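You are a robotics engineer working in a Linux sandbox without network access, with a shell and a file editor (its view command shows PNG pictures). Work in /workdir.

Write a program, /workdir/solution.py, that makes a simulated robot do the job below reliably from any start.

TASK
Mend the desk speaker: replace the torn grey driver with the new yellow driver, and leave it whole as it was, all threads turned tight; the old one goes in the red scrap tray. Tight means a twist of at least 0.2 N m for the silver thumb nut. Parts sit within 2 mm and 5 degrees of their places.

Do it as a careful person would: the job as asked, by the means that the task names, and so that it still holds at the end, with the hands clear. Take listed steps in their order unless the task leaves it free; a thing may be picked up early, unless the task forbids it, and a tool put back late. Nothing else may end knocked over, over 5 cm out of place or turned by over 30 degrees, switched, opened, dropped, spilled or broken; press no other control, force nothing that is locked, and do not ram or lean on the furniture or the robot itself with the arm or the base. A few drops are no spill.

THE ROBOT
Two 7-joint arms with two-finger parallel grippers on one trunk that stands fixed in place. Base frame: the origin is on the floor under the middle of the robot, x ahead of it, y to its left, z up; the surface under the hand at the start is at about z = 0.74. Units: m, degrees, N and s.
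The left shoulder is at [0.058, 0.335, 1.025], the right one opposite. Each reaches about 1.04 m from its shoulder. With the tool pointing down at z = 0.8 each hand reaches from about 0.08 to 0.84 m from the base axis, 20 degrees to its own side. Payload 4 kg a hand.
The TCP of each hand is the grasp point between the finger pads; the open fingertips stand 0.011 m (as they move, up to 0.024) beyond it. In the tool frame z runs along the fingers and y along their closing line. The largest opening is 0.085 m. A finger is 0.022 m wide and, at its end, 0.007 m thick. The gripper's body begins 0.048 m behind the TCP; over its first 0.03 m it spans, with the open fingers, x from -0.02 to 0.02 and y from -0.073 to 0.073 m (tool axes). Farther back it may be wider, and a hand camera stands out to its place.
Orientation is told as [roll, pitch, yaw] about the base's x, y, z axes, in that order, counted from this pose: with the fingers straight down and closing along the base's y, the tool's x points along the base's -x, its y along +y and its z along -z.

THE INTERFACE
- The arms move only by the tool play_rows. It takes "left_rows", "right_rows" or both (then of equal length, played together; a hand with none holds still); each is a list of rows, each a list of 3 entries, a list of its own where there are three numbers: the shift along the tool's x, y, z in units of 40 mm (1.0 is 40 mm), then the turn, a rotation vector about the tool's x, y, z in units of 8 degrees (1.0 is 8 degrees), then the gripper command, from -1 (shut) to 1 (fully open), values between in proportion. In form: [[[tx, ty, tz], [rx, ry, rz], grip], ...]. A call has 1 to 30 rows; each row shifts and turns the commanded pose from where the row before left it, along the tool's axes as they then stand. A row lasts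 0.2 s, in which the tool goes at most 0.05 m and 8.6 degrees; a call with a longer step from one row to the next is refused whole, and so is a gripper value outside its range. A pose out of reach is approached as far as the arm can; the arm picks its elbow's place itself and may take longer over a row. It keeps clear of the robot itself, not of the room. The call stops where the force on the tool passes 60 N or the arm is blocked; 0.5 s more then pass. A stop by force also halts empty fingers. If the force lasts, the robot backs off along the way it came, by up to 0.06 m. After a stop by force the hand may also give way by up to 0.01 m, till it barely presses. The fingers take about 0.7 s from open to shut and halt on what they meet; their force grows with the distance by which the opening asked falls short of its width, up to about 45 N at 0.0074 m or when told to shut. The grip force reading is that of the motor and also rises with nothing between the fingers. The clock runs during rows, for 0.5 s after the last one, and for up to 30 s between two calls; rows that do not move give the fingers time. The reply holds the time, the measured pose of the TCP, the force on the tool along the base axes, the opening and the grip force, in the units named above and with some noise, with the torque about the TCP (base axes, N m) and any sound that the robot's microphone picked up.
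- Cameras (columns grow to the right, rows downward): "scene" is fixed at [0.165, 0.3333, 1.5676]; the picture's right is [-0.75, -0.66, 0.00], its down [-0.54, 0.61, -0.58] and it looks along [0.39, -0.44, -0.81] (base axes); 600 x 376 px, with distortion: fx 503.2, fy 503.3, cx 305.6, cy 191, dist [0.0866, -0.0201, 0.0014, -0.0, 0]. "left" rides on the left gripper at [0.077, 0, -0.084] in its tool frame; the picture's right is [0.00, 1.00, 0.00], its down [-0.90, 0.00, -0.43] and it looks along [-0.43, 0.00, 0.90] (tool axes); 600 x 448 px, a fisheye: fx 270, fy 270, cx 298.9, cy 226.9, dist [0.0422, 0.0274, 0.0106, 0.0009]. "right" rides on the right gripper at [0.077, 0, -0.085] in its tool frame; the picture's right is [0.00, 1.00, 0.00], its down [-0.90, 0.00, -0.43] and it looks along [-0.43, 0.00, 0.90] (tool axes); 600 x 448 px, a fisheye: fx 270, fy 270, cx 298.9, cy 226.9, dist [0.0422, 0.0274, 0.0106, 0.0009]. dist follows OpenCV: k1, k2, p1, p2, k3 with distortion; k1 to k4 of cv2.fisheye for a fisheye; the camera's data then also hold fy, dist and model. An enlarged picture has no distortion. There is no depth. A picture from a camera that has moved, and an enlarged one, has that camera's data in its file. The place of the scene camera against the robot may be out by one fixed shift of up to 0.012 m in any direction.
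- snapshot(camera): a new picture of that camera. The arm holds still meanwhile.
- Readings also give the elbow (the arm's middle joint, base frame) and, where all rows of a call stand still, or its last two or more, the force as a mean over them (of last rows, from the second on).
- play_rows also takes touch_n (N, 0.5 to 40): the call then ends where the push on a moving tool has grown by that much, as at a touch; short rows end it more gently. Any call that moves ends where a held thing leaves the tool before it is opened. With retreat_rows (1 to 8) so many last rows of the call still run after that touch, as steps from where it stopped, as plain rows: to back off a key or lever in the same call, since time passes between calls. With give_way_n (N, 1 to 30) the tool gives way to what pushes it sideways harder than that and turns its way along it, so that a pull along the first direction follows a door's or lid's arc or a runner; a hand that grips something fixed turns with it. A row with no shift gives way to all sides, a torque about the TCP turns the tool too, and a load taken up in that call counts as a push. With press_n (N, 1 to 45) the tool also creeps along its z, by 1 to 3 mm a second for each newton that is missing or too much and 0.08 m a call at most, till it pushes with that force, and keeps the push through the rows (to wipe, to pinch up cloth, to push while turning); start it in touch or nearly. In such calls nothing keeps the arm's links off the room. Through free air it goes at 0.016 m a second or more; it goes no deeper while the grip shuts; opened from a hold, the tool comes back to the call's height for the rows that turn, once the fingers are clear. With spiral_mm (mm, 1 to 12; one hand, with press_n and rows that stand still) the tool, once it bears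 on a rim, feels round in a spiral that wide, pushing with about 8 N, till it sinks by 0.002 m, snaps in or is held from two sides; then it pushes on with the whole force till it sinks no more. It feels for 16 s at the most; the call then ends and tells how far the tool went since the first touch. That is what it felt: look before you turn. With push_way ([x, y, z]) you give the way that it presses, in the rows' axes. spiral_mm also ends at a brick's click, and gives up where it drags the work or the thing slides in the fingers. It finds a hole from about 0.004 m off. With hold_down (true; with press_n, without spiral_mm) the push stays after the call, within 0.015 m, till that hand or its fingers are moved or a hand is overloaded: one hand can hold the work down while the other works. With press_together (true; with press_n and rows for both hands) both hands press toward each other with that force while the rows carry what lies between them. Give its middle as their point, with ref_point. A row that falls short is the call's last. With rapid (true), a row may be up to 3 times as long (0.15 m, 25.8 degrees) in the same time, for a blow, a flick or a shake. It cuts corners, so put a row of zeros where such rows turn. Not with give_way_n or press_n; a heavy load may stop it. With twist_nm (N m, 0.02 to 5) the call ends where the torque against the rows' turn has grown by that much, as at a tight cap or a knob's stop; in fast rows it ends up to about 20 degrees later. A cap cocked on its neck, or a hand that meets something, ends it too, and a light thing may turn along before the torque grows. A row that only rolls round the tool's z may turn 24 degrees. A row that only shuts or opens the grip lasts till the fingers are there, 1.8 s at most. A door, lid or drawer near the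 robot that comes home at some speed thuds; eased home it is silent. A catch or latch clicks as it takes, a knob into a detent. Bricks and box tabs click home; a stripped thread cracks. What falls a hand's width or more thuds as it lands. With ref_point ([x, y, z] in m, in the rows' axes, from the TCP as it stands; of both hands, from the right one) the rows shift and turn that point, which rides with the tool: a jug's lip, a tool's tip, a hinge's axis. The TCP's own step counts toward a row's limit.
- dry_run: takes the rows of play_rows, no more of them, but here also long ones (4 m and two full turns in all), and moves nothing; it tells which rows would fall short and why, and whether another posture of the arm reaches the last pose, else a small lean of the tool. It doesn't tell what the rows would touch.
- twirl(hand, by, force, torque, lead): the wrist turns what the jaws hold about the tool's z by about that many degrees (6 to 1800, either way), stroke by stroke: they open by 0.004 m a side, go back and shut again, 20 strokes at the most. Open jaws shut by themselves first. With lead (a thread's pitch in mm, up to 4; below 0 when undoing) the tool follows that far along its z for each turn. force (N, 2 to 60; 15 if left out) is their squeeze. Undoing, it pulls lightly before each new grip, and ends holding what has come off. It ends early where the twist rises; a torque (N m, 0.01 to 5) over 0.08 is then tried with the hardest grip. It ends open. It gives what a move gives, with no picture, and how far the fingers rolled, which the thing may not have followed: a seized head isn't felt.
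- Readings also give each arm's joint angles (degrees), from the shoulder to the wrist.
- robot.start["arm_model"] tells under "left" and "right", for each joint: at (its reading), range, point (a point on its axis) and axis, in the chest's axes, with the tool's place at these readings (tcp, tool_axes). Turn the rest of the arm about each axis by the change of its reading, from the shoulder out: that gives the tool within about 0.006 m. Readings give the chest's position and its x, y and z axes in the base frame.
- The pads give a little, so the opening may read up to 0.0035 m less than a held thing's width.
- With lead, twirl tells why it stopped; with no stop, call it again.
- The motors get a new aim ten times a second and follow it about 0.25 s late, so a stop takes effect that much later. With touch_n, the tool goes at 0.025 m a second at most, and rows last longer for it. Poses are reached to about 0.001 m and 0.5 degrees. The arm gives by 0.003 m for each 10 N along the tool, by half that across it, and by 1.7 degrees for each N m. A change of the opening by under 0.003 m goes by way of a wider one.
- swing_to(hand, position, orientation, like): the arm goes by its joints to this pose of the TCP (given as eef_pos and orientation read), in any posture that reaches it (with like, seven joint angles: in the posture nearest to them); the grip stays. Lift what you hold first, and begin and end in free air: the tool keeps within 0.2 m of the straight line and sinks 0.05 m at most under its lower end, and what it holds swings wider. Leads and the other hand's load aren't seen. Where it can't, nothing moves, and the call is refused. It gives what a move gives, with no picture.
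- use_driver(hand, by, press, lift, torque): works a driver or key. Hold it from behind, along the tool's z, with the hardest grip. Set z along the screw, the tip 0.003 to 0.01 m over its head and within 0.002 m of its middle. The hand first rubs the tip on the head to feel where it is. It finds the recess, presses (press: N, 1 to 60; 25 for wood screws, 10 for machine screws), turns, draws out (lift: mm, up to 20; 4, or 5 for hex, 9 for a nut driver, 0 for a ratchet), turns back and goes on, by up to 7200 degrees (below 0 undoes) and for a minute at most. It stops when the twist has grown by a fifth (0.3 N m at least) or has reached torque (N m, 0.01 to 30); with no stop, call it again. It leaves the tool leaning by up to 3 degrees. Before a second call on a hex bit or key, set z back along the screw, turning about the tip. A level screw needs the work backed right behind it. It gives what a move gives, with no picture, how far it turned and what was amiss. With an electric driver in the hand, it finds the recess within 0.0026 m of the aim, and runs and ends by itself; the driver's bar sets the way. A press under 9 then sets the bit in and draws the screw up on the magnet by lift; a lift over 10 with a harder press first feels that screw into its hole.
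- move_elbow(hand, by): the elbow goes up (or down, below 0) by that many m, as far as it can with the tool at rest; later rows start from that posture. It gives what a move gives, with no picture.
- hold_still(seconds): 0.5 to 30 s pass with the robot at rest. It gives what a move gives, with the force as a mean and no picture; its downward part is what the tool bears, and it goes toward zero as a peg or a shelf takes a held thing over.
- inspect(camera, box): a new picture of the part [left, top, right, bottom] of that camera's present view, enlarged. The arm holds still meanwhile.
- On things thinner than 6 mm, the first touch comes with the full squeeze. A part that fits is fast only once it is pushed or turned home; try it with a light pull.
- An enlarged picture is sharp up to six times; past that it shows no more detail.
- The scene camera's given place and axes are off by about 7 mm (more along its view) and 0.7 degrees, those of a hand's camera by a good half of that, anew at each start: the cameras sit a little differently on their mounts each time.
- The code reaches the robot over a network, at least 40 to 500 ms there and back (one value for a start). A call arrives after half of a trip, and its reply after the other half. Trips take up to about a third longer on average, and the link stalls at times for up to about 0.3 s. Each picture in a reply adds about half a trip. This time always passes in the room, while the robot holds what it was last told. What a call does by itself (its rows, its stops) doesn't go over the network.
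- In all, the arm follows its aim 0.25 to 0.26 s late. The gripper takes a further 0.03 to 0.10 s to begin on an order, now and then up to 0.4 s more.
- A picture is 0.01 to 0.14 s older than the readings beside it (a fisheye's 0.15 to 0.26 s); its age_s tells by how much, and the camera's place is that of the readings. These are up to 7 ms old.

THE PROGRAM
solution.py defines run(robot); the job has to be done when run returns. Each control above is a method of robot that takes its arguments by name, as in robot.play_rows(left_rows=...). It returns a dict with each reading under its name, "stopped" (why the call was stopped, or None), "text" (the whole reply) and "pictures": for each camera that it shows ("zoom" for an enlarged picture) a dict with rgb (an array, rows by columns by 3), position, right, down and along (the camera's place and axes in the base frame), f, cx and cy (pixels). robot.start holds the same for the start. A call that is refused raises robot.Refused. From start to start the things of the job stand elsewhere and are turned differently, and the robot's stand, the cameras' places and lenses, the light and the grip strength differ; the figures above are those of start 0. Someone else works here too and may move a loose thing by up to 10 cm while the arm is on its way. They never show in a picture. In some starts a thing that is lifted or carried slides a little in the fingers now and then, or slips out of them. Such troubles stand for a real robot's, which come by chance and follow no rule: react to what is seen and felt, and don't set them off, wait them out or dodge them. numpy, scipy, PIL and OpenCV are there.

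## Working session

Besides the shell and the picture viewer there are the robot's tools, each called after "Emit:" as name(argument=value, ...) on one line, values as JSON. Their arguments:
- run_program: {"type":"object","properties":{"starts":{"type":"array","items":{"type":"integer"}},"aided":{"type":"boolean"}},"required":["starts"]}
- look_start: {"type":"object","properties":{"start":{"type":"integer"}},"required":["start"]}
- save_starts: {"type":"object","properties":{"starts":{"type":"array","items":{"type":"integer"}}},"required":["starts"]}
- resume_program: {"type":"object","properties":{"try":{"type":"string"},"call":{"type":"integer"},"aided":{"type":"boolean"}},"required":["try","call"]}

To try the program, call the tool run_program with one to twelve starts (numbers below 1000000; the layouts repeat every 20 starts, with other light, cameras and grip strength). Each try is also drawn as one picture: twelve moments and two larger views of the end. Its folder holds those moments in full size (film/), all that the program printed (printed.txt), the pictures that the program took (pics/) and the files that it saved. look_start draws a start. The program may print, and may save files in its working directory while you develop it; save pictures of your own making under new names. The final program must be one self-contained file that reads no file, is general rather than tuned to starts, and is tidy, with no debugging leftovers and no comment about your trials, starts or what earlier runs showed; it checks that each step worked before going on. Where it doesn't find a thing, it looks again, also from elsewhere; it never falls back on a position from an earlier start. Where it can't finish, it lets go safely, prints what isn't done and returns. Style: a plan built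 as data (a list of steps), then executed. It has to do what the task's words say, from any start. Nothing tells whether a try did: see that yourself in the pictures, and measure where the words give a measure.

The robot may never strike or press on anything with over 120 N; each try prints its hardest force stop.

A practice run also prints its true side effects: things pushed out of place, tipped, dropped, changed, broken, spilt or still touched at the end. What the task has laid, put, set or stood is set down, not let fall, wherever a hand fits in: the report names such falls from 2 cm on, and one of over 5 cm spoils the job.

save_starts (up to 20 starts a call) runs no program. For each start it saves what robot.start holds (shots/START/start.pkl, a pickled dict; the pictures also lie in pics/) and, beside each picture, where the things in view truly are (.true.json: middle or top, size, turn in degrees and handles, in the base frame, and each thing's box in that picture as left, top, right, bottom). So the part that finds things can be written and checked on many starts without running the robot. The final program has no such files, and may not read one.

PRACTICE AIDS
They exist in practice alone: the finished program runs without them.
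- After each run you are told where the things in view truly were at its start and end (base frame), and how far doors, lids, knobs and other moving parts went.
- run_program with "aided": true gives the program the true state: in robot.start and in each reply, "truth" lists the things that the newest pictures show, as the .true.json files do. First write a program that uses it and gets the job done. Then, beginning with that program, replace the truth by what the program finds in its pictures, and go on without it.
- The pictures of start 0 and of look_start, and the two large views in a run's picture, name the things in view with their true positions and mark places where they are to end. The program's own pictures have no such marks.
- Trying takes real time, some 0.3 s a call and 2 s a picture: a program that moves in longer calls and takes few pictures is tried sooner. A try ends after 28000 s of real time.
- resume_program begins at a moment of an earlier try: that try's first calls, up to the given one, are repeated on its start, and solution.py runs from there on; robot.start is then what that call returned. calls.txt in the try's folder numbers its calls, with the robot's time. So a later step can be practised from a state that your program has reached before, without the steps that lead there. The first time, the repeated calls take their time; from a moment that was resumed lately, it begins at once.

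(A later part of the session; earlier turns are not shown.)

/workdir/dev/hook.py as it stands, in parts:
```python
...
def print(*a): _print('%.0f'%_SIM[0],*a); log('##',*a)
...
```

View /tmp/m.png

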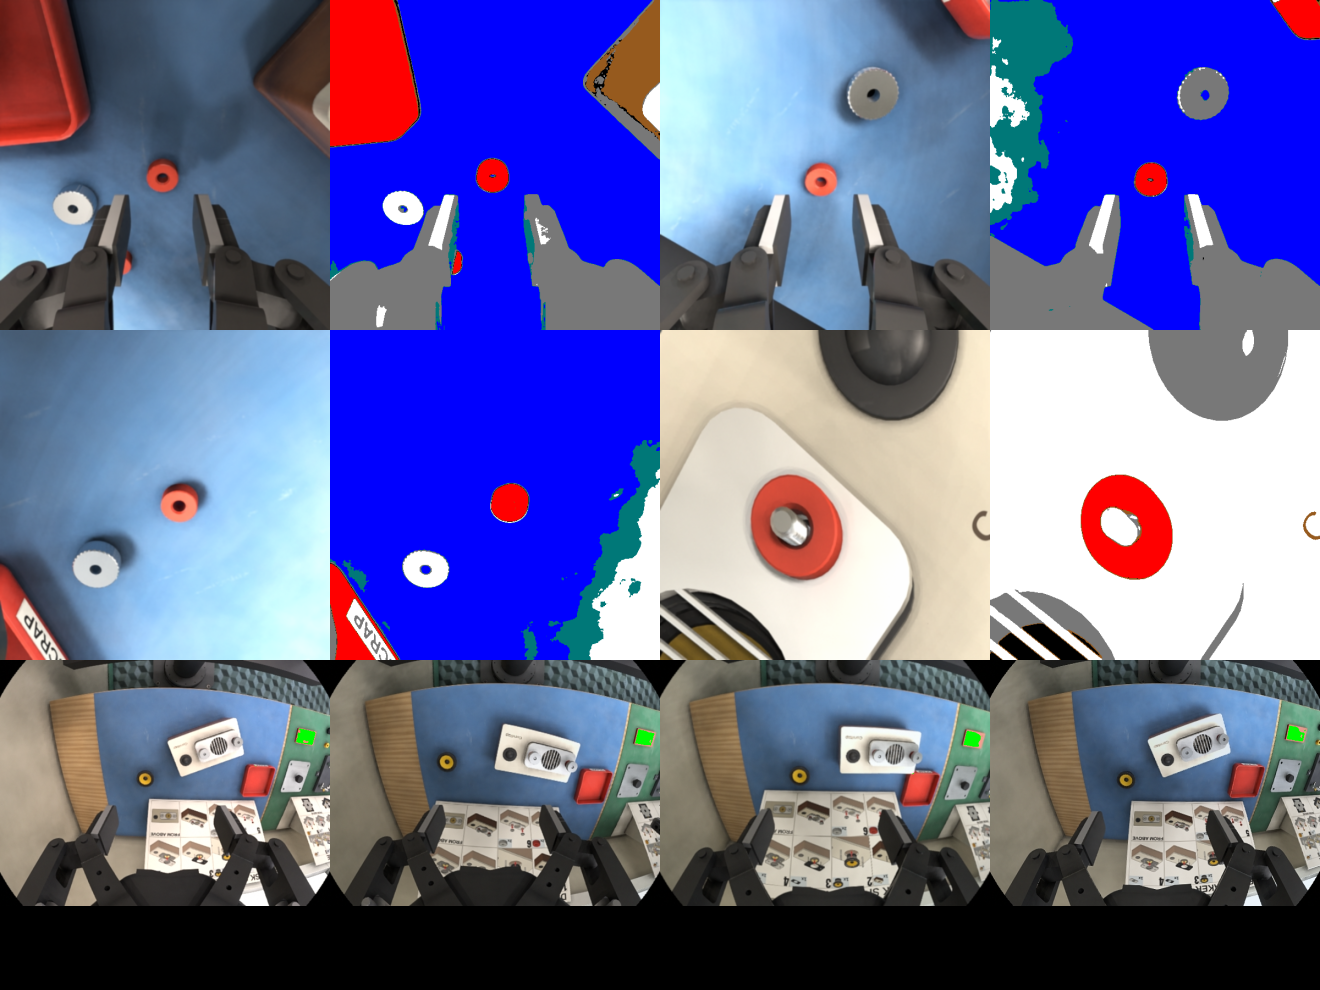

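Emit:
run_program(starts=[301,311,312,313,314,315,316,317,318,319,320])

```text
start 301: the program ran to its end; ended at 1059 s after 567 calls; force stops 0; side effects: none; picture: runs/061_start301/film.png
truly, at the start (base frame, m): wooden speaker cabinet middle [0.435, -0.152, 0.796], turned -135.0 degrees; new yellow driver middle [0.447, -0.336, 0.758], turned -103.0 degrees; black clamp plate middle [0.452, -0.135, 0.82], turned -135.0 degrees; silver grille middle [0.452, -0.135, 0.826], turned -135.0 degrees; red rubber washer middle [0.486, -0.102, 0.835], turned -135.0 degrees; red rubber washer middle [0.419, -0.169, 0.835], turned -135.0 degrees; silver thumb nut middle [0.486, -0.102, 0.847], turned -135.0 degrees; silver thumb nut middle [0.419, -0.169, 0.847], turned -135.0 degrees; torn grey driver middle [0.452, -0.135, 0.8], turned -135.0 degrees; scrap top [0.51, 0.105, 0.744], turned -90.0 degrees; desk speaker leaflet middle [0.671, -0.181, 0.873], turned -91.0 degrees; red scrap tray middle [0.51, 0.105, 0.755], turned -90.0 degrees; press plate middle [0.495, 0.315, 0.757], turned -90.0 degrees; red silicone pad middle [0.325, 0.305, 0.744], turned 0.0 degrees
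truly, at the end (base frame, m): wooden speaker cabinet middle [0.433, -0.149, 0.796], turned -137.0 degrees; new yellow driver middle [0.451, -0.133, 0.8], turned -50.0 degrees; black clamp plate middle [0.45, -0.133, 0.82], turned -137.0 degrees; silver grille middle [0.45, -0.133, 0.826], turned -137.0 degrees; red rubber washer middle [0.485, -0.101, 0.835], turned -138.0 degrees; red rubber washer middle [0.417, -0.165, 0.835], turned -133.0 degrees; silver thumb nut middle [0.485, -0.101, 0.847], turned -110.0 degrees; silver thumb nut middle [0.417, -0.165, 0.847], turned -82.0 degrees; torn grey driver middle [0.509, 0.106, 0.762], turned -138.0 degrees; scrap top [0.51, 0.105, 0.744], turned -90.0 degrees; desk speaker leaflet middle [0.671, -0.181, 0.873], turned -91.0 degrees; yellow buffer middle [0.342, 0.45, 0.746], turned -90.0 degrees; black thumb nut middle [0.282, 0.439, 0.747], turned -90.0 degrees; yellow buffer middle [0.342, 0.505, 0.746], turned -90.0 degrees; black thumb nut middle [0.282, 0.501, 0.747], turned -90.0 degrees; red silicone pad middle [0.325, 0.305, 0.744], turned 0.0 degrees
install clamp plate: stopped in row 11 (right hand): the held thing left the tool; the commanded pose is now the measured one
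The speaker is mended.

start 311: the program ran to its end; ended at 1104 s after 535 calls; force stops 0; side effects: none; picture: runs/061_start311/film.png
truly, at the start (base frame, m): wooden speaker cabinet middle [0.393, -0.134, 0.796], turned -140.0 degrees; new yellow driver middle [0.374, -0.346, 0.758], turned -113.0 degrees; black clamp plate middle [0.412, -0.118, 0.82], turned -140.0 degrees; silver grille middle [0.412, -0.118, 0.826], turned -140.0 degrees; red rubber washer middle [0.447, -0.088, 0.835], turned -140.0 degrees; red rubber washer middle [0.376, -0.149, 0.835], turned -140.0 degrees; silver thumb nut middle [0.447, -0.088, 0.847], turned -140.0 degrees; silver thumb nut middle [0.376, -0.149, 0.847], turned -140.0 degrees; torn grey driver middle [0.412, -0.118, 0.8], turned -140.0 degrees; scrap top [0.51, 0.105, 0.744], turned -90.0 degrees; red scrap tray middle [0.51, 0.105, 0.755], turned -90.0 degrees; desk speaker leaflet middle [0.681, -0.184, 0.873], turned -87.0 degrees; press plate middle [0.495, 0.315, 0.757], turned -90.0 degrees; red silicone pad middle [0.325, 0.305, 0.744], turned 0.0 degrees
truly, at the end (base frame, m): wooden speaker cabinet middle [0.394, -0.134, 0.796], turned -141.0 degrees; new yellow driver middle [0.413, -0.12, 0.8], turned -63.0 degrees; black clamp plate middle [0.412, -0.12, 0.82], turned -142.0 degrees; silver grille middle [0.413, -0.12, 0.826], turned -141.0 degrees; red rubber washer middle [0.449, -0.09, 0.835], turned -144.0 degrees; red rubber washer middle [0.376, -0.149, 0.835], turned -149.0 degrees; silver thumb nut middle [0.449, -0.089, 0.847], turned -115.0 degrees; silver thumb nut middle [0.376, -0.149, 0.847], turned -82.0 degrees; torn grey driver middle [0.51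, 0.105, 0.762], turned -146.0 degrees; scrap top [0.51, 0.105, 0.744], turned -90.0 degrees; desk speaker leaflet middle [0.681, -0.184, 0.873], turned -87.0 degrees; yellow buffer middle [0.342, 0.45, 0.746], turned -90.0 degrees; black thumb nut middle [0.282, 0.439, 0.747], turned -90.0 degrees; yellow buffer middle [0.342, 0.505, 0.746], turned -90.0 degrees; black thumb nut middle [0.282, 0.501, 0.747], turned -90.0 degrees; red silicone pad middle [0.325, 0.305, 0.744], turned 0.0 degrees
The speaker is mended.

start 312: the program ran to its end; ended at 1003 s after 513 calls; force stops 0; side effects: none; picture: runs/061_start312/film.png
truly, at the start (base frame, m): wooden speaker cabinet middle [0.392, -0.187, 0.796], turned -140.0 degrees; new yellow driver middle [0.449, -0.421, 0.758], turned -90.0 degrees; black clamp plate middle [0.41, -0.171, 0.82], turned -140.0 degrees; silver grille middle [0.41, -0.171, 0.826], turned -140.0 degrees; red rubber washer middle [0.446, -0.141, 0.835], turned -140.0 degrees; red rubber washer middle [0.374, -0.202, 0.835], turned -140.0 degrees; silver thumb nut middle [0.446, -0.141, 0.847], turned -140.0 degrees; silver thumb nut middle [0.374, -0.202, 0.847], turned -140.0 degrees; torn grey driver middle [0.41, -0.171, 0.8], turned -140.0 degrees; scrap top [0.51, 0.005, 0.744], turned -90.0 degrees; red scrap tray middle [0.51, 0.005, 0.755], turned -90.0 degrees; red silicone pad middle [0.325, 0.205, 0.744], turned 0.0 degrees; desk speaker leaflet middle [0.682, -0.196, 0.873], turned -90.0 degrees; press plate middle [0.495, 0.215, 0.757], turned -90.0 degrees
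truly, at the end (base frame, m): wooden speaker cabinet middle [0.388, -0.185, 0.796], turned -140.0 degrees; new yellow driver middle [0.405, -0.17, 0.8], turned -28.0 degrees; black clamp plate middle [0.405, -0.17, 0.82], turned -140.0 degrees; silver grille middle [0.406, -0.17, 0.826], turned -140.0 degrees; red rubber washer middle [0.442, -0.139, 0.835], turned -144.0 degrees; red rubber washer middle [0.37, -0.2, 0.835], turned -136.0 degrees; silver thumb nut middle [0.442, -0.139, 0.847], turned -110.0 degrees; silver thumb nut middle [0.37, -0.2, 0.847], turned -123.0 degrees; torn grey driver middle [0.511, 0.006, 0.762], turned -153.0 degrees; scrap top [0.51, 0.005, 0.744], turned -90.0 degrees; desk speaker leaflet middle [0.682, -0.196, 0.873], turned -90.0 degrees; red scrap tray middle [0.51, 0.005, 0.755], turned -90.0 degrees; yellow buffer middle [0.342, 0.405, 0.746], turned -90.0 degrees; black thumb nut middle [0.282, 0.401, 0.747], turned -90.0 degrees; yellow buffer middle [0.342, 0.35, 0.746], turned -90.0 degrees; black thumb nut middle [0.282, 0.339, 0.747], turned -90.0 degrees
The speaker is mended.

start 313: the program ran to its end; ended at 1027 s after 537 calls; force stops 0; side effects: none; picture: runs/061_start313/film.png
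truly, at the start (base frame, m): wooden speaker cabinet middle [0.438, -0.146, 0.796], turned -122.0 degrees; new yellow driver middle [0.465, -0.349, 0.758], turned -97.0 degrees; black clamp plate middle [0.451, -0.126, 0.82], turned -122.0 degrees; silver grille middle [0.451, -0.126, 0.826], turned -122.0 degrees; red rubber washer middle [0.475, -0.086, 0.835], turned -122.0 degrees; red rubber washer middle [0.426, -0.166, 0.835], turned -122.0 degrees; silver thumb nut middle [0.475, -0.086, 0.847], turned -122.0 degrees; silver thumb nut middle [0.426, -0.166, 0.847], turned -122.0 degrees; torn grey driver middle [0.451, -0.126, 0.8], turned -122.0 degrees; scrap top [0.51, 0.105, 0.744], turned -90.0 degrees; red scrap tray middle [0.51, 0.105, 0.755], turned -90.0 degrees; press plate middle [0.495, 0.315, 0.757], turned -90.0 degrees; desk speaker leaflet middle [0.694, -0.125, 0.873], turned -89.0 degrees; red silicone pad middle [0.325, 0.305, 0.744], turned 0.0 degrees
truly, at the end (base frame, m): wooden speaker cabinet middle [0.435, -0.147, 0.796], turned -123.0 degrees; new yellow driver middle [0.447, -0.127, 0.8], turned -97.0 degrees; black clamp plate middle [0.448, -0.126, 0.82], turned -123.0 degrees; silver grille middle [0.448, -0.126, 0.826], turned -123.0 degrees; red rubber washer middle [0.474, -0.088, 0.835], turned -101.0 degrees; red rubber washer middle [0.423, -0.166, 0.835], turned -104.0 degrees; silver thumb nut middle [0.473, -0.087, 0.847], turned 55.0 degrees; silver thumb nut middle [0.423, -0.167, 0.847], turned -57.0 degrees; torn grey driver middle [0.509, 0.103, 0.762], turned -112.0 degrees; scrap top [0.51, 0.105, 0.744], turned -90.0 degrees; desk speaker leaflet middle [0.694, -0.125, 0.873], turned -89.0 degrees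; black thumb nut middle [0.282, 0.439, 0.747], turned -90.0 degrees; yellow buffer middle [0.342, 0.45, 0.746], turned -90.0 degrees; black thumb nut middle [0.282, 0.501, 0.747], turned -90.0 degrees; yellow buffer middle [0.342, 0.505, 0.746], turned -90.0 degrees; red scrap tray middle [0.51, 0.105, 0.755], turned -90.0 degrees
The speaker is mended.

start 314: the program ran to its end; ended at 978 s after 570 calls; force stops 0; side effects: none; picture: runs/061_start314/film.png
truly, at the start (base frame, m): wooden speaker cabinet middle [0.403, -0.348, 0.796], turned -68.0 degrees; new yellow driver middle [0.453, -0.466, 0.758], turned -91.0 degrees; black clamp plate middle [0.394, -0.325, 0.82], turned -68.0 degrees; silver grille middle [0.394, -0.325, 0.826], turned -68.0 degrees; red rubber washer middle [0.377, -0.282, 0.835], turned -68.0 degrees; red rubber washer middle [0.412, -0.369, 0.835], turned -68.0 degrees; silver thumb nut middle [0.377, -0.282, 0.847], turned -68.0 degrees; silver thumb nut middle [0.412, -0.369, 0.847], turned -68.0 degrees; torn grey driver middle [0.394, -0.325, 0.8], turned -68.0 degrees; scrap top [0.419, -0.073, 0.744], turned 180.0 degrees; red scrap tray middle [0.419, -0.073, 0.755], turned 180.0 degrees; red silicone pad middle [0.325, 0.205, 0.744], turned 0.0 degrees; desk speaker leaflet middle [0.646, -0.244, 0.873], turned -78.0 degrees; press plate middle [0.495, 0.215, 0.757], turned -90.0 degrees
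truly, at the end (base frame, m): wooden speaker cabinet middle [0.402, -0.348, 0.796], turned -67.0 degrees; new yellow driver middle [0.394, -0.326, 0.8], turned -96.0 degrees; black clamp plate middle [0.394, -0.327, 0.82], turned -67.0 degrees; silver grille middle [0.393, -0.326, 0.826], turned -67.0 degrees; red rubber washer middle [0.375, -0.283, 0.835], turned -51.0 degrees; red rubber washer middle [0.412, -0.37, 0.835], turned -32.0 degrees; silver thumb nut middle [0.375, -0.283, 0.847], turned -41.0 degrees; silver thumb nut middle [0.411, -0.369, 0.847], turned 33.0 degrees; torn grey driver middle [0.421, -0.074, 0.762], turned -69.0 degrees; scrap top [0.419, -0.073, 0.744], turned 180.0 degrees; yellow buffer middle [0.342, 0.405, 0.746], turned -90.0 degrees; black thumb nut middle [0.282, 0.401, 0.747], turned -90.0 degrees; yellow buffer middle [0.342, 0.35, 0.746], turned -90.0 degrees; black thumb nut middle [0.282, 0.339, 0.747], turned -90.0 degrees; desk speaker leaflet middle [0.646, -0.244, 0.873], turned -78.0 degrees; red scrap tray middle [0.419, -0.073, 0.755], turned 180.0 degrees
remove clamp plate: stopped in row 8 (right hand): the held thing left the tool; the commanded pose is now the measured one
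The speaker is mended.

start 315: the program ran to its end; ended at 665 s after 387 calls; force stops 0; side effects: none; picture: runs/061_start315/film.png
truly, at the start (base frame, m): wooden speaker cabinet middle [0.47, -0.215, 0.796], turned -107.0 degrees; new yellow driver middle [0.494, -0.365, 0.758], turned -103.0 degrees; black clamp plate middle [0.477, -0.192, 0.82], turned -107.0 degrees; silver grille middle [0.477, -0.192, 0.826], turned -107.0 degrees; red rubber washer middle [0.491, -0.147, 0.835], turned -107.0 degrees; red rubber washer middle [0.463, -0.237, 0.835], turned -107.0 degrees; silver thumb nut middle [0.491, -0.147, 0.847], turned -107.0 degrees; silver thumb nut middle [0.463, -0.237, 0.847], turned -107.0 degrees; torn grey driver middle [0.477, -0.192, 0.8], turned -107.0 degrees; scrap top [0.455, 0.035, 0.744], turned 58.0 degrees; desk speaker leaflet middle [0.681, -0.14, 0.873], turned -92.0 degrees; red scrap tray middle [0.455, 0.035, 0.755], turned 58.0 degrees
truly, at the end (base frame, m): wooden speaker cabinet middle [0.47, -0.214, 0.796], turned -107.0 degrees; new yellow driver middle [0.494, -0.365, 0.758], turned -103.0 degrees; black clamp plate middle [0.069, -0.177, 0.048], turned 35.0 degrees; silver grille middle [0.3, 0.02, 0.745], turned -90.0 degrees; red rubber washer middle [0.382, -0.34, 0.744], turned -105.0 degrees; red rubber washer middle [0.57, -0.43, 0.744], turned -53.0 degrees; silver thumb nut middle [0.328, -0.228, 0.747], turned -65.0 degrees; silver thumb nut middle [0.38, -0.048, 0.747], turned -15.0 degrees; torn grey driver middle [0.477, -0.191, 0.8], turned -107.0 degrees; scrap top [0.455, 0.035, 0.744], turned 58.0 degrees; desk speaker leaflet middle [0.681, -0.14, 0.873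], turned -92.0 degrees; black thumb nut middle [0.282, 0.439, 0.747], turned -90.0 degrees; yellow buffer middle [0.342, 0.45, 0.746], turned -90.0 degrees; black thumb nut middle [0.282, 0.501, 0.747], turned -90.0 degrees; yellow buffer middle [0.342, 0.505, 0.746], turned -90.0 degrees; red silicone pad middle [0.325, 0.305, 0.744], turned 0.0 degrees
remove clamp plate: stopped in row 5 (right hand): the held thing left the tool; the commanded pose is now the measured one
remove clamp plate: the clamp plate can't be found
remove clamp plate: the clamp plate can't be found
remove clamp plate: the clamp plate can't be found
remove clamp plate: the clamp plate can't be found
remove clamp plate: the clamp plate can't be found
remove clamp plate: the clamp plate can't be found
remove clamp plate: the clamp plate can't be found
remove clamp plate: the clamp plate can't be found
remove clamp plate: the clamp plate can't be found
Not done: remove clamp plate; scrap old driver; install new driver; install clamp plate; install grille; install inner washer; install outer washer; start nut inner nut; run down inner nut; start nut outer nut; level outer nut and inner nut; tighten outer nut; tighten inner nut; check inner nut; check outer nut; withdraw

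start 316: the program ran to its end; ended at 1459 s after 729 calls; force stops 0; side effects: none; picture: runs/061_start316/film.png
truly, at the start (base frame, m): wooden speaker cabinet middle [0.511, -0.113, 0.796], turned -50.0 degrees; new yellow driver middle [0.65, -0.356, 0.758], turned -91.0 degrees; black clamp plate middle [0.496, -0.095, 0.82], turned -50.0 degrees; silver grille middle [0.496, -0.095, 0.826], turned -50.0 degrees; red rubber washer middle [0.465, -0.059, 0.835], turned -50.0 degrees; red rubber washer middle [0.526, -0.13, 0.835], turned -50.0 degrees; silver thumb nut middle [0.465, -0.059, 0.847], turned -50.0 degrees; silver thumb nut middle [0.526, -0.13, 0.847], turned -50.0 degrees; torn grey driver middle [0.496, -0.095, 0.8], turned -50.0 degrees; scrap top [0.56, 0.155, 0.744], turned -90.0 degrees; red scrap tray middle [0.56, 0.155, 0.755], turned -90.0 degrees; red silicone pad middle [0.375, 0.355, 0.744], turned 0.0 degrees; press plate middle [0.545, 0.365, 0.757], turned -90.0 degrees; desk speaker leaflet middle [0.737, -0.053, 0.873], turned -91.0 degrees
truly, at the end (base frame, m): wooden speaker cabinet middle [0.512, -0.114, 0.796], turned -50.0 degrees; new yellow driver middle [0.497, -0.096, 0.8], turned -92.0 degrees; black clamp plate middle [0.496, -0.096, 0.82], turned -50.0 degrees; silver grille middle [0.496, -0.096, 0.826], turned -50.0 degrees; red rubber washer middle [0.466, -0.06, 0.835], turned -68.0 degrees; red rubber washer middle [0.527, -0.132, 0.835], turned -42.0 degrees; silver thumb nut middle [0.466, -0.06, 0.847], turned 71.0 degrees; silver thumb nut middle [0.527, -0.132, 0.847], turned -8.0 degrees; torn grey driver middle [0.559, 0.154, 0.762], turned -46.0 degrees; scrap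 top [0.56, 0.155, 0.744], turned -90.0 degrees; black thumb nut middle [0.332, 0.489, 0.747], turned -90.0 degrees; desk speaker leaflet middle [0.737, -0.053, 0.873], turned -91.0 degrees; red silicone pad middle [0.375, 0.355, 0.744], turned 0.0 degrees; yellow buffer middle [0.392, 0.5, 0.746], turned -90.0 degrees; black thumb nut middle [0.332, 0.551, 0.747], turned -90.0 degrees; yellow buffer middle [0.392, 0.555, 0.746], turned -90.0 degrees
unscrew outer nut: stopped in row 12 (right hand): the held thing left the tool; the commanded pose is now the measured one
install clamp plate: the clamp plate isn't where it was seen
install clamp plate: stopped in row 10 (right hand): the held thing left the tool; the commanded pose is now the measured one
install clamp plate: stopped in row 13 (right hand): the held thing left the tool; the commanded pose is now the measured one
install clamp plate: the clamp plate isn't where it was seen
install grille: stopped in row 8 (right hand): the held thing left the tool; the commanded pose is now the measured one
install grille: stopped in row 12 (right hand): the held thing left the tool; the commanded pose is now the measured one
The speaker is mended.

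start 317: the program ran to its end; ended at 917 s after 527 calls; force stops 0; side effects: none; picture: runs/061_start317/film.png
truly, at the start (base frame, m): wooden speaker cabinet middle [0.493, -0.196, 0.796], turned -128.0 degrees; new yellow driver middle [0.52, -0.348, 0.758], turned -110.0 degrees; black clamp plate middle [0.508, -0.177, 0.82], turned -128.0 degrees; silver grille middle [0.508, -0.177, 0.826], turned -128.0 degrees; red rubber washer middle [0.537, -0.141, 0.835], turned -128.0 degrees; red rubber washer middle [0.478, -0.214, 0.835], turned -128.0 degrees; silver thumb nut middle [0.537, -0.141, 0.847], turned -128.0 degrees; silver thumb nut middle [0.478, -0.214, 0.847], turned -128.0 degrees; torn grey driver middle [0.508, -0.177, 0.8], turned -128.0 degrees; scrap top [0.517, 0.079, 0.744], turned -58.0 degrees; red scrap tray middle [0.517, 0.079, 0.755], turned -58.0 degrees; desk speaker leaflet middle [0.732, 0.004, 0.873], turned -90.0 degrees; press plate middle [0.545, 0.365, 0.757], turned -90.0 degrees; red silicone pad middle [0.375, 0.355, 0.744], turned 0.0 degrees
truly, at the end (base frame, m): wooden speaker cabinet middle [0.494, -0.193, 0.796], turned -129.0 degrees; new yellow driver middle [0.508, -0.174, 0.8], turned -147.0 degrees; black clamp plate middle [0.508, -0.174, 0.82], turned -129.0 degrees; silver grille middle [0.508, -0.174, 0.826], turned -129.0 degrees; red rubber washer middle [0.538, -0.138, 0.835], turned -127.0 degrees; red rubber washer middle [0.479, -0.211, 0.835], turned -105.0 degrees; silver thumb nut middle [0.538, -0.137, 0.847], turned -47.0 degrees; silver thumb nut middle [0.479, -0.211, 0.847], turned 77.0 degrees; torn grey driver middle [0.517, 0.077, 0.762], turned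 -114.0 degrees; scrap top [0.517, 0.079, 0.744], turned -58.0 degrees; desk speaker leaflet middle [0.732, 0.004, 0.873], turned -90.0 degrees; black thumb nut middle [0.332, 0.489, 0.747], turned -90.0 degrees; red silicone pad middle [0.375, 0.355, 0.744], turned 0.0 degrees; yellow buffer middle [0.392, 0.5, 0.746], turned -90.0 degrees; black thumb nut middle [0.332, 0.551, 0.747], turned -90.0 degrees; red scrap tray middle [0.517, 0.079, 0.755], turned -58.0 degrees
The speaker is mended.

start 318: the program ran to its end; ended at 1175 s after 693 calls; force stops 0; side effects: none; picture: runs/061_start318/film.png
truly, at the start (base frame, m): wooden speaker cabinet middle [0.379, -0.212, 0.796], turned -73.0 degrees; new yellow driver middle [0.507, -0.368, 0.758], turned -89.0 degrees; black clamp plate middle [0.372, -0.189, 0.82], turned -73.0 degrees; silver grille middle [0.372, -0.189, 0.826], turned -73.0 degrees; red rubber washer middle [0.358, -0.144, 0.835], turned -73.0 degrees; red rubber washer middle [0.386, -0.234, 0.835], turned -73.0 degrees; silver thumb nut middle [0.358, -0.144, 0.847], turned -73.0 degrees; silver thumb nut middle [0.386, -0.234, 0.847], turned -73.0 degrees; torn grey driver middle [0.372, -0.189, 0.8], turned -73.0 degrees; scrap top [0.51, 0.055, 0.744], turned -90.0 degrees; red scrap tray middle [0.51, 0.055, 0.755], turned -90.0 degrees; desk speaker leaflet middle [0.695, -0.142, 0.873], turned -89.0 degrees; red silicone pad middle [0.325, 0.255, 0.744], turned 0.0 degrees; press plate middle [0.495, 0.265, 0.757], turned -90.0 degrees
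truly, at the end (base frame, m): wooden speaker cabinet middle [0.377, -0.211, 0.796], turned -72.0 degrees; new yellow driver middle [0.37, -0.187, 0.8], turned -169.0 degrees; black clamp plate middle [0.371, -0.188, 0.82], turned -72.0 degrees; silver grille middle [0.37, -0.188, 0.826], turned -72.0 degrees; red rubber washer middle [0.356, -0.143, 0.835], turned -55.0 degrees; red rubber washer middle [0.384, -0.233, 0.835], turned -159.0 degrees; silver thumb nut middle [0.356, -0.143, 0.847], turned 63.0 degrees; silver thumb nut middle [0.384, -0.232, 0.847], turned -17.0 degrees; torn grey driver middle [0.511, 0.056, 0.762], turned -70.0 degrees; scrap top [0.51, 0.055, 0.744], turned -90.0 degrees; yellow buffer middle [0.342, 0.4, 0.746], turned -90.0 degrees; yellow buffer middle [0.342, 0.455, 0.746], turned -90.0 degrees; black thumb nut middle [0.282, 0.451, 0.747], turned -90.0 degrees; black thumb nut middle [0.282, 0.389, 0.747], turned -90.0 degrees; red silicone pad middle [0.325, 0.255, 0.744], turned 0.0 degrees; red scrap tray middle [0.51, 0.055, 0.755], turned -90.0 degrees
remove clamp plate: the clamp plate has left the fingers
install new driver: stopped in row 7 (right hand): the held thing left the tool; the commanded pose is now the measured one
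install new driver: the new driver has left the fingers
install grille: the grille doesn't go into its place
The speaker is mended.

start 319: the program ran to its end; ended at 1007 s after 524 calls; force stops 0; side effects: none; picture: runs/061_start319/film.png
truly, at the start (base frame, m): wooden speaker cabinet middle [0.433, -0.024, 0.796], turned -89.0 degrees; new yellow driver middle [0.513, -0.228, 0.758], turned -84.0 degrees; black clamp plate middle [0.433, 0.0, 0.82], turned -89.0 degrees; silver grille middle [0.433, 0.0, 0.826], turned -89.0 degrees; red rubber washer middle [0.432, 0.047, 0.835], turned -89.0 degrees; red rubber washer middle [0.433, -0.047, 0.835], turned -89.0 degrees; silver thumb nut middle [0.432, 0.047, 0.847], turned -89.0 degrees; silver thumb nut middle [0.433, -0.047, 0.847], turned -89.0 degrees; torn grey driver middle [0.433, 0.0, 0.8], turned -89.0 degrees; scrap top [0.56, 0.155, 0.744], turned -90.0 degrees; red scrap tray middle [0.56, 0.155, 0.755], turned -90.0 degrees; press plate middle [0.545, 0.365, 0.757], turned -90.0 degrees; desk speaker leaflet middle [0.671, -0.142, 0.873], turned -91.0 degrees; red silicone pad middle [0.375, 0.355, 0.744], turned 0.0 degrees; yellow buffer middle [0.392, 0.5, 0.746], turned -90.0 degrees; black thumb nut middle [0.332, 0.489, 0.747], turned -90.0 degrees
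truly, at the end (base frame, m): wooden speaker cabinet middle [0.431, -0.025, 0.796], turned -90.0 degrees; new yellow driver middle [0.43, 0.0, 0.8], turned -108.0 degrees; black clamp plate middle [0.432, -0.001, 0.82], turned -90.0 degrees; silver grille middle [0.43, -0.002, 0.826], turned -90.0 degrees; red rubber washer middle [0.43, 0.046, 0.835], turned -83.0 degrees; red rubber washer middle [0.431, -0.049, 0.835], turned -71.0 degrees; silver thumb nut middle [0.431, 0.046, 0.847], turned 60.0 degrees; silver thumb nut middle [0.431, -0.048, 0.847], turned -28.0 degrees; torn grey driver middle [0.56, 0.156, 0.762], turned -90.0 degrees; scrap top [0.56, 0.155, 0.744], turned -90.0 degrees; red scrap tray middle [0.56, 0.155, 0.755], turned -90.0 degrees; black thumb nut middle [0.332, 0.489, 0.747], turned -90.0 degrees; red silicone pad middle [0.375, 0.355, 0.744], turned 0.0 degrees; yellow buffer middle [0.392, 0.5, 0.746], turned -90.0 degrees; black thumb nut middle [0.332, 0.551, 0.747], turned -90.0 degrees; yellow buffer middle [0.392, 0.555, 0.746], turned -90.0 degrees
The speaker is mended.

start 320: the program ran to its end; ended at 1022 s after 586 calls; force stops 0; side effects: none; picture: runs/061_start320/film.png
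truly, at the start (base frame, m): wooden speaker cabinet middle [0.513, -0.054, 0.796], turned -93.0 degrees; new yellow driver middle [0.542, -0.27, 0.758], turned -107.0 degrees; black clamp plate middle [0.514, -0.03, 0.82], turned -93.0 degrees; silver grille middle [0.514, -0.03, 0.826], turned -93.0 degrees; red rubber washer middle [0.516, 0.017, 0.835], turned -93.0 degrees; red rubber washer middle [0.511, -0.077, 0.835], turned -93.0 degrees; silver thumb nut middle [0.516, 0.017, 0.847], turned -93.0 degrees; silver thumb nut middle [0.511, -0.077, 0.847], turned -93.0 degrees; torn grey driver middle [0.514, -0.03, 0.8], turned -93.0 degrees; scrap top [0.61, 0.205, 0.744], turned -90.0 degrees; desk speaker leaflet middle [0.716, -0.103, 0.873], turned -89.0 degrees; red silicone pad middle [0.425, 0.405, 0.744], turned 0.0 degrees; red scrap tray middle [0.61, 0.205, 0.755], turned -90.0 degrees; press plate middle [0.595, 0.415, 0.757], turned -90.0 degrees
truly, at the end (base frame, m): wooden speaker cabinet middle [0.507, -0.059, 0.796], turned -95.0 degrees; new yellow driver middle [0.509, -0.035, 0.8], turned -108.0 degrees; black clamp plate middle [0.509, -0.036, 0.82], turned -95.0 degrees; silver grille middle [0.509, -0.035, 0.826], turned -95.0 degrees; red rubber washer middle [0.513, 0.011, 0.835], turned -90.0 degrees; red rubber washer middle [0.505, -0.082, 0.835], turned -82.0 degrees; silver thumb nut middle [0.514, 0.011, 0.847], turned 69.0 degrees; silver thumb nut middle [0.505, -0.082, 0.847], turned 6.0 degrees; torn grey driver middle [0.61, 0.202, 0.762], turned -100.0 degrees; scrap top [0.61, 0.205, 0.744], turned -90.0 degrees; desk speaker leaflet middle [0.716, -0.103, 0.873], turned -89.0 degrees; red silicone pad middle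 [0.425, 0.405, 0.744], turned 0.0 degrees; black thumb nut middle [0.382, 0.539, 0.747], turned -90.0 degrees; red scrap tray middle [0.61, 0.205, 0.755], turned -90.0 degrees; yellow buffer middle [0.442, 0.55, 0.746], turned -90.0 degrees; black thumb nut middle [0.382, 0.601, 0.747], turned -90.0 degrees
install clamp plate: the clamp plate isn't where it was seen
The speaker is mended.
```

```bash
cd /workdir; cmp solution.py runs/061_start320/solution.py && echo "solution.py is the file that ran"; grep -n -i -E "open\(|pickle|truth|debug|trial|layout|start [0-9]" solution.py; python3 - <<'E'
import numpy as np, cv2, glob
# cabinet(x,y,yaw), driver, plate(x,y,yaw), grille(x,y,yaw), washer, washer, nut, nut  -- from the run report
D={311:[(.394,-.134,-141),(.413,-.12),(.412,-.12,-142),(.413,-.12,-141),(.449,-.09),(.376,-.149),(.449,-.089),(.376,-.149)],
312:[(.388,-.185,-140),(.405,-.17),(.405,-.17,-140),(.406,-.17,-140),(.442,-.139),(.37,-.2),(.442,-.139),(.37,-.2)],
313:[(.435,-.147,-123),(.447,-.127),(.448,-.126,-123),(.448,-.126,-123),(.474,-.088),(.423,-.166),(.473,-.087),(.423,-.167)],
314:[(.402,-.348,-67),(.394,-.326),(.394,-.327,-67),(.393,-.326,-67),(.375,-.283),(.412,-.37),(.375,-.283),(.411,-.369)],
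316:[(.512,-.114,-50),(.497,-.096),(.496,-.096,-50),(.496,-.096,-50),(.466,-.06),(.527,-.132),(.466,-.06),(.527,-.132)],
317:[(.494,-.193,-129),(.508,-.174),(.508,-.174,-129),(.508,-.174,-129),(.538,-.138),(.479,-.211),(.538,-.137),(.479,-.211)],
318:[(.377,-.211,-72),(.37,-.187),(.371,-.188,-72),(.37,-.188,-72),(.356,-.143),(.384,-.233),(.356,-.143),(.384,-.232)],
319:[(.431,-.025,-90),(.43,0),(.432,-.001,-90),(.43,-.002,-90),(.43,.046),(.431,-.049),(.431,.046),(.431,-.048)],
320:[(.507,-.059,-95),(.509,-.035),(.509,-.036,-95),(.509,-.035,-95),(.513,.011),(.505,-.082),(.514,.011),(.505,-.082)]}
for s,(c,*p) in D.items():
    h=np.array([np.cos(np.radians(c[2])),np.sin(np.radians(c[2]))])
    print(s,[round(1e3*np.linalg.norm(np.array(q[:2])-c[:2]-a*h),1).item() for q,a in zip(p,(-.024,)*3+(-.071,.023)*2)],'yaw',p[1][2]-c[2],p[2][2]-c[2])
ims=[]
for s in range(311,321):
    im=cv2.imread(sorted(glob.glob('runs/061_start%d/film/*.png'%s))[-1]); im=cv2.resize(im,(400,250),interpolation=cv2.INTER_AREA); cv2.putText(im,str(s),(4,22),0,.8,(0,255,0),2); ims.append(im)
ims+=[ims[0]*0]*2
cv2.imwrite('/tmp/m.png',np.vstack([np.hstack(ims[i:i+4]) for i in (0,4,8)]))
E
```

```text
solution.py is the file that ran
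311 [1.2, 1.3, 1.2, 0.7, 0.5, 0.4, 0.5] yaw -1 0
312 [1.4, 1.4, 0.6, 0.5, 0.4, 0.5, 0.4] yaw 0 0
313 [1.1, 0.9, 0.9, 0.6, 0.6, 0.8, 0.9] yaw 0 0
314 [1.4, 1.8, 0.4, 0.8, 1.3, 0.8, 0.2] yaw 0 0
316 [0.6, 0.7, 0.7, 0.5, 0.4, 0.5, 0.4] yaw 0 0
317 [1.2, 1.2, 1.2, 0.7, 0.5, 1.1, 0.5] yaw 0 0
318 [1.2, 1.4, 0.5, 1.1, 0.2, 1.1, 0.9] yaw 0 0
319 [1.4, 1.0, 1.4, 1.0, 1.0, 0.0, 0.0] yaw 0 0
320 [0.1, 0.9, 0.1, 0.8, 0.1, 1.1, 0.1] yaw 0 0
```

View /tmp/m.png

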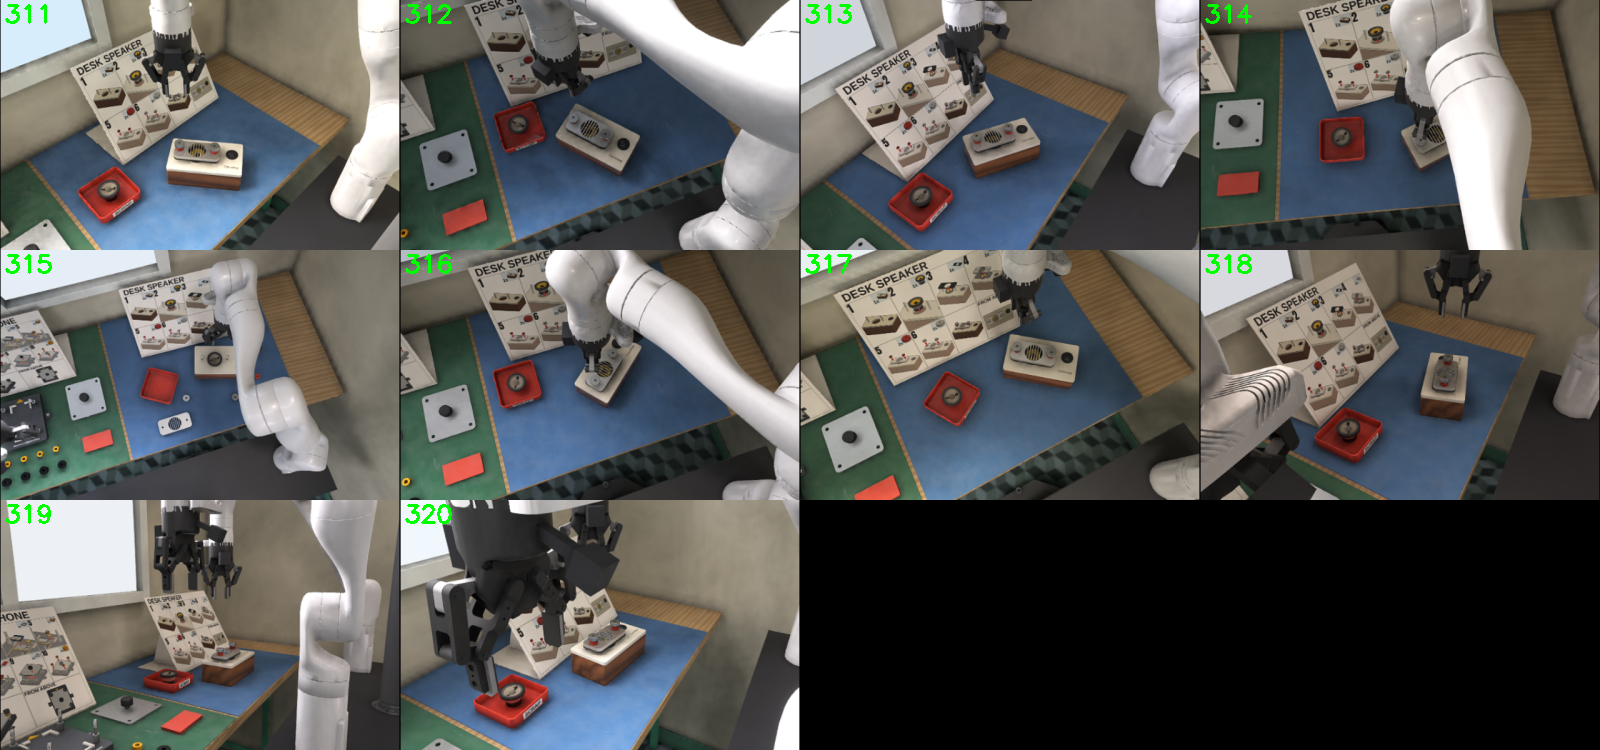

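```bash
cd /workdir && cmp solution.py bak/solution_061.py && echo same_as_last_run; python3 -m py_compile solution.py && echo compiles; wc -l solution.py; grep -nE "open\(|pickle|imwrite|imread|\.save\(|truth|np\.load" solution.py | head
```

```text
same_as_last_run
compiles
1779 solution.py
```

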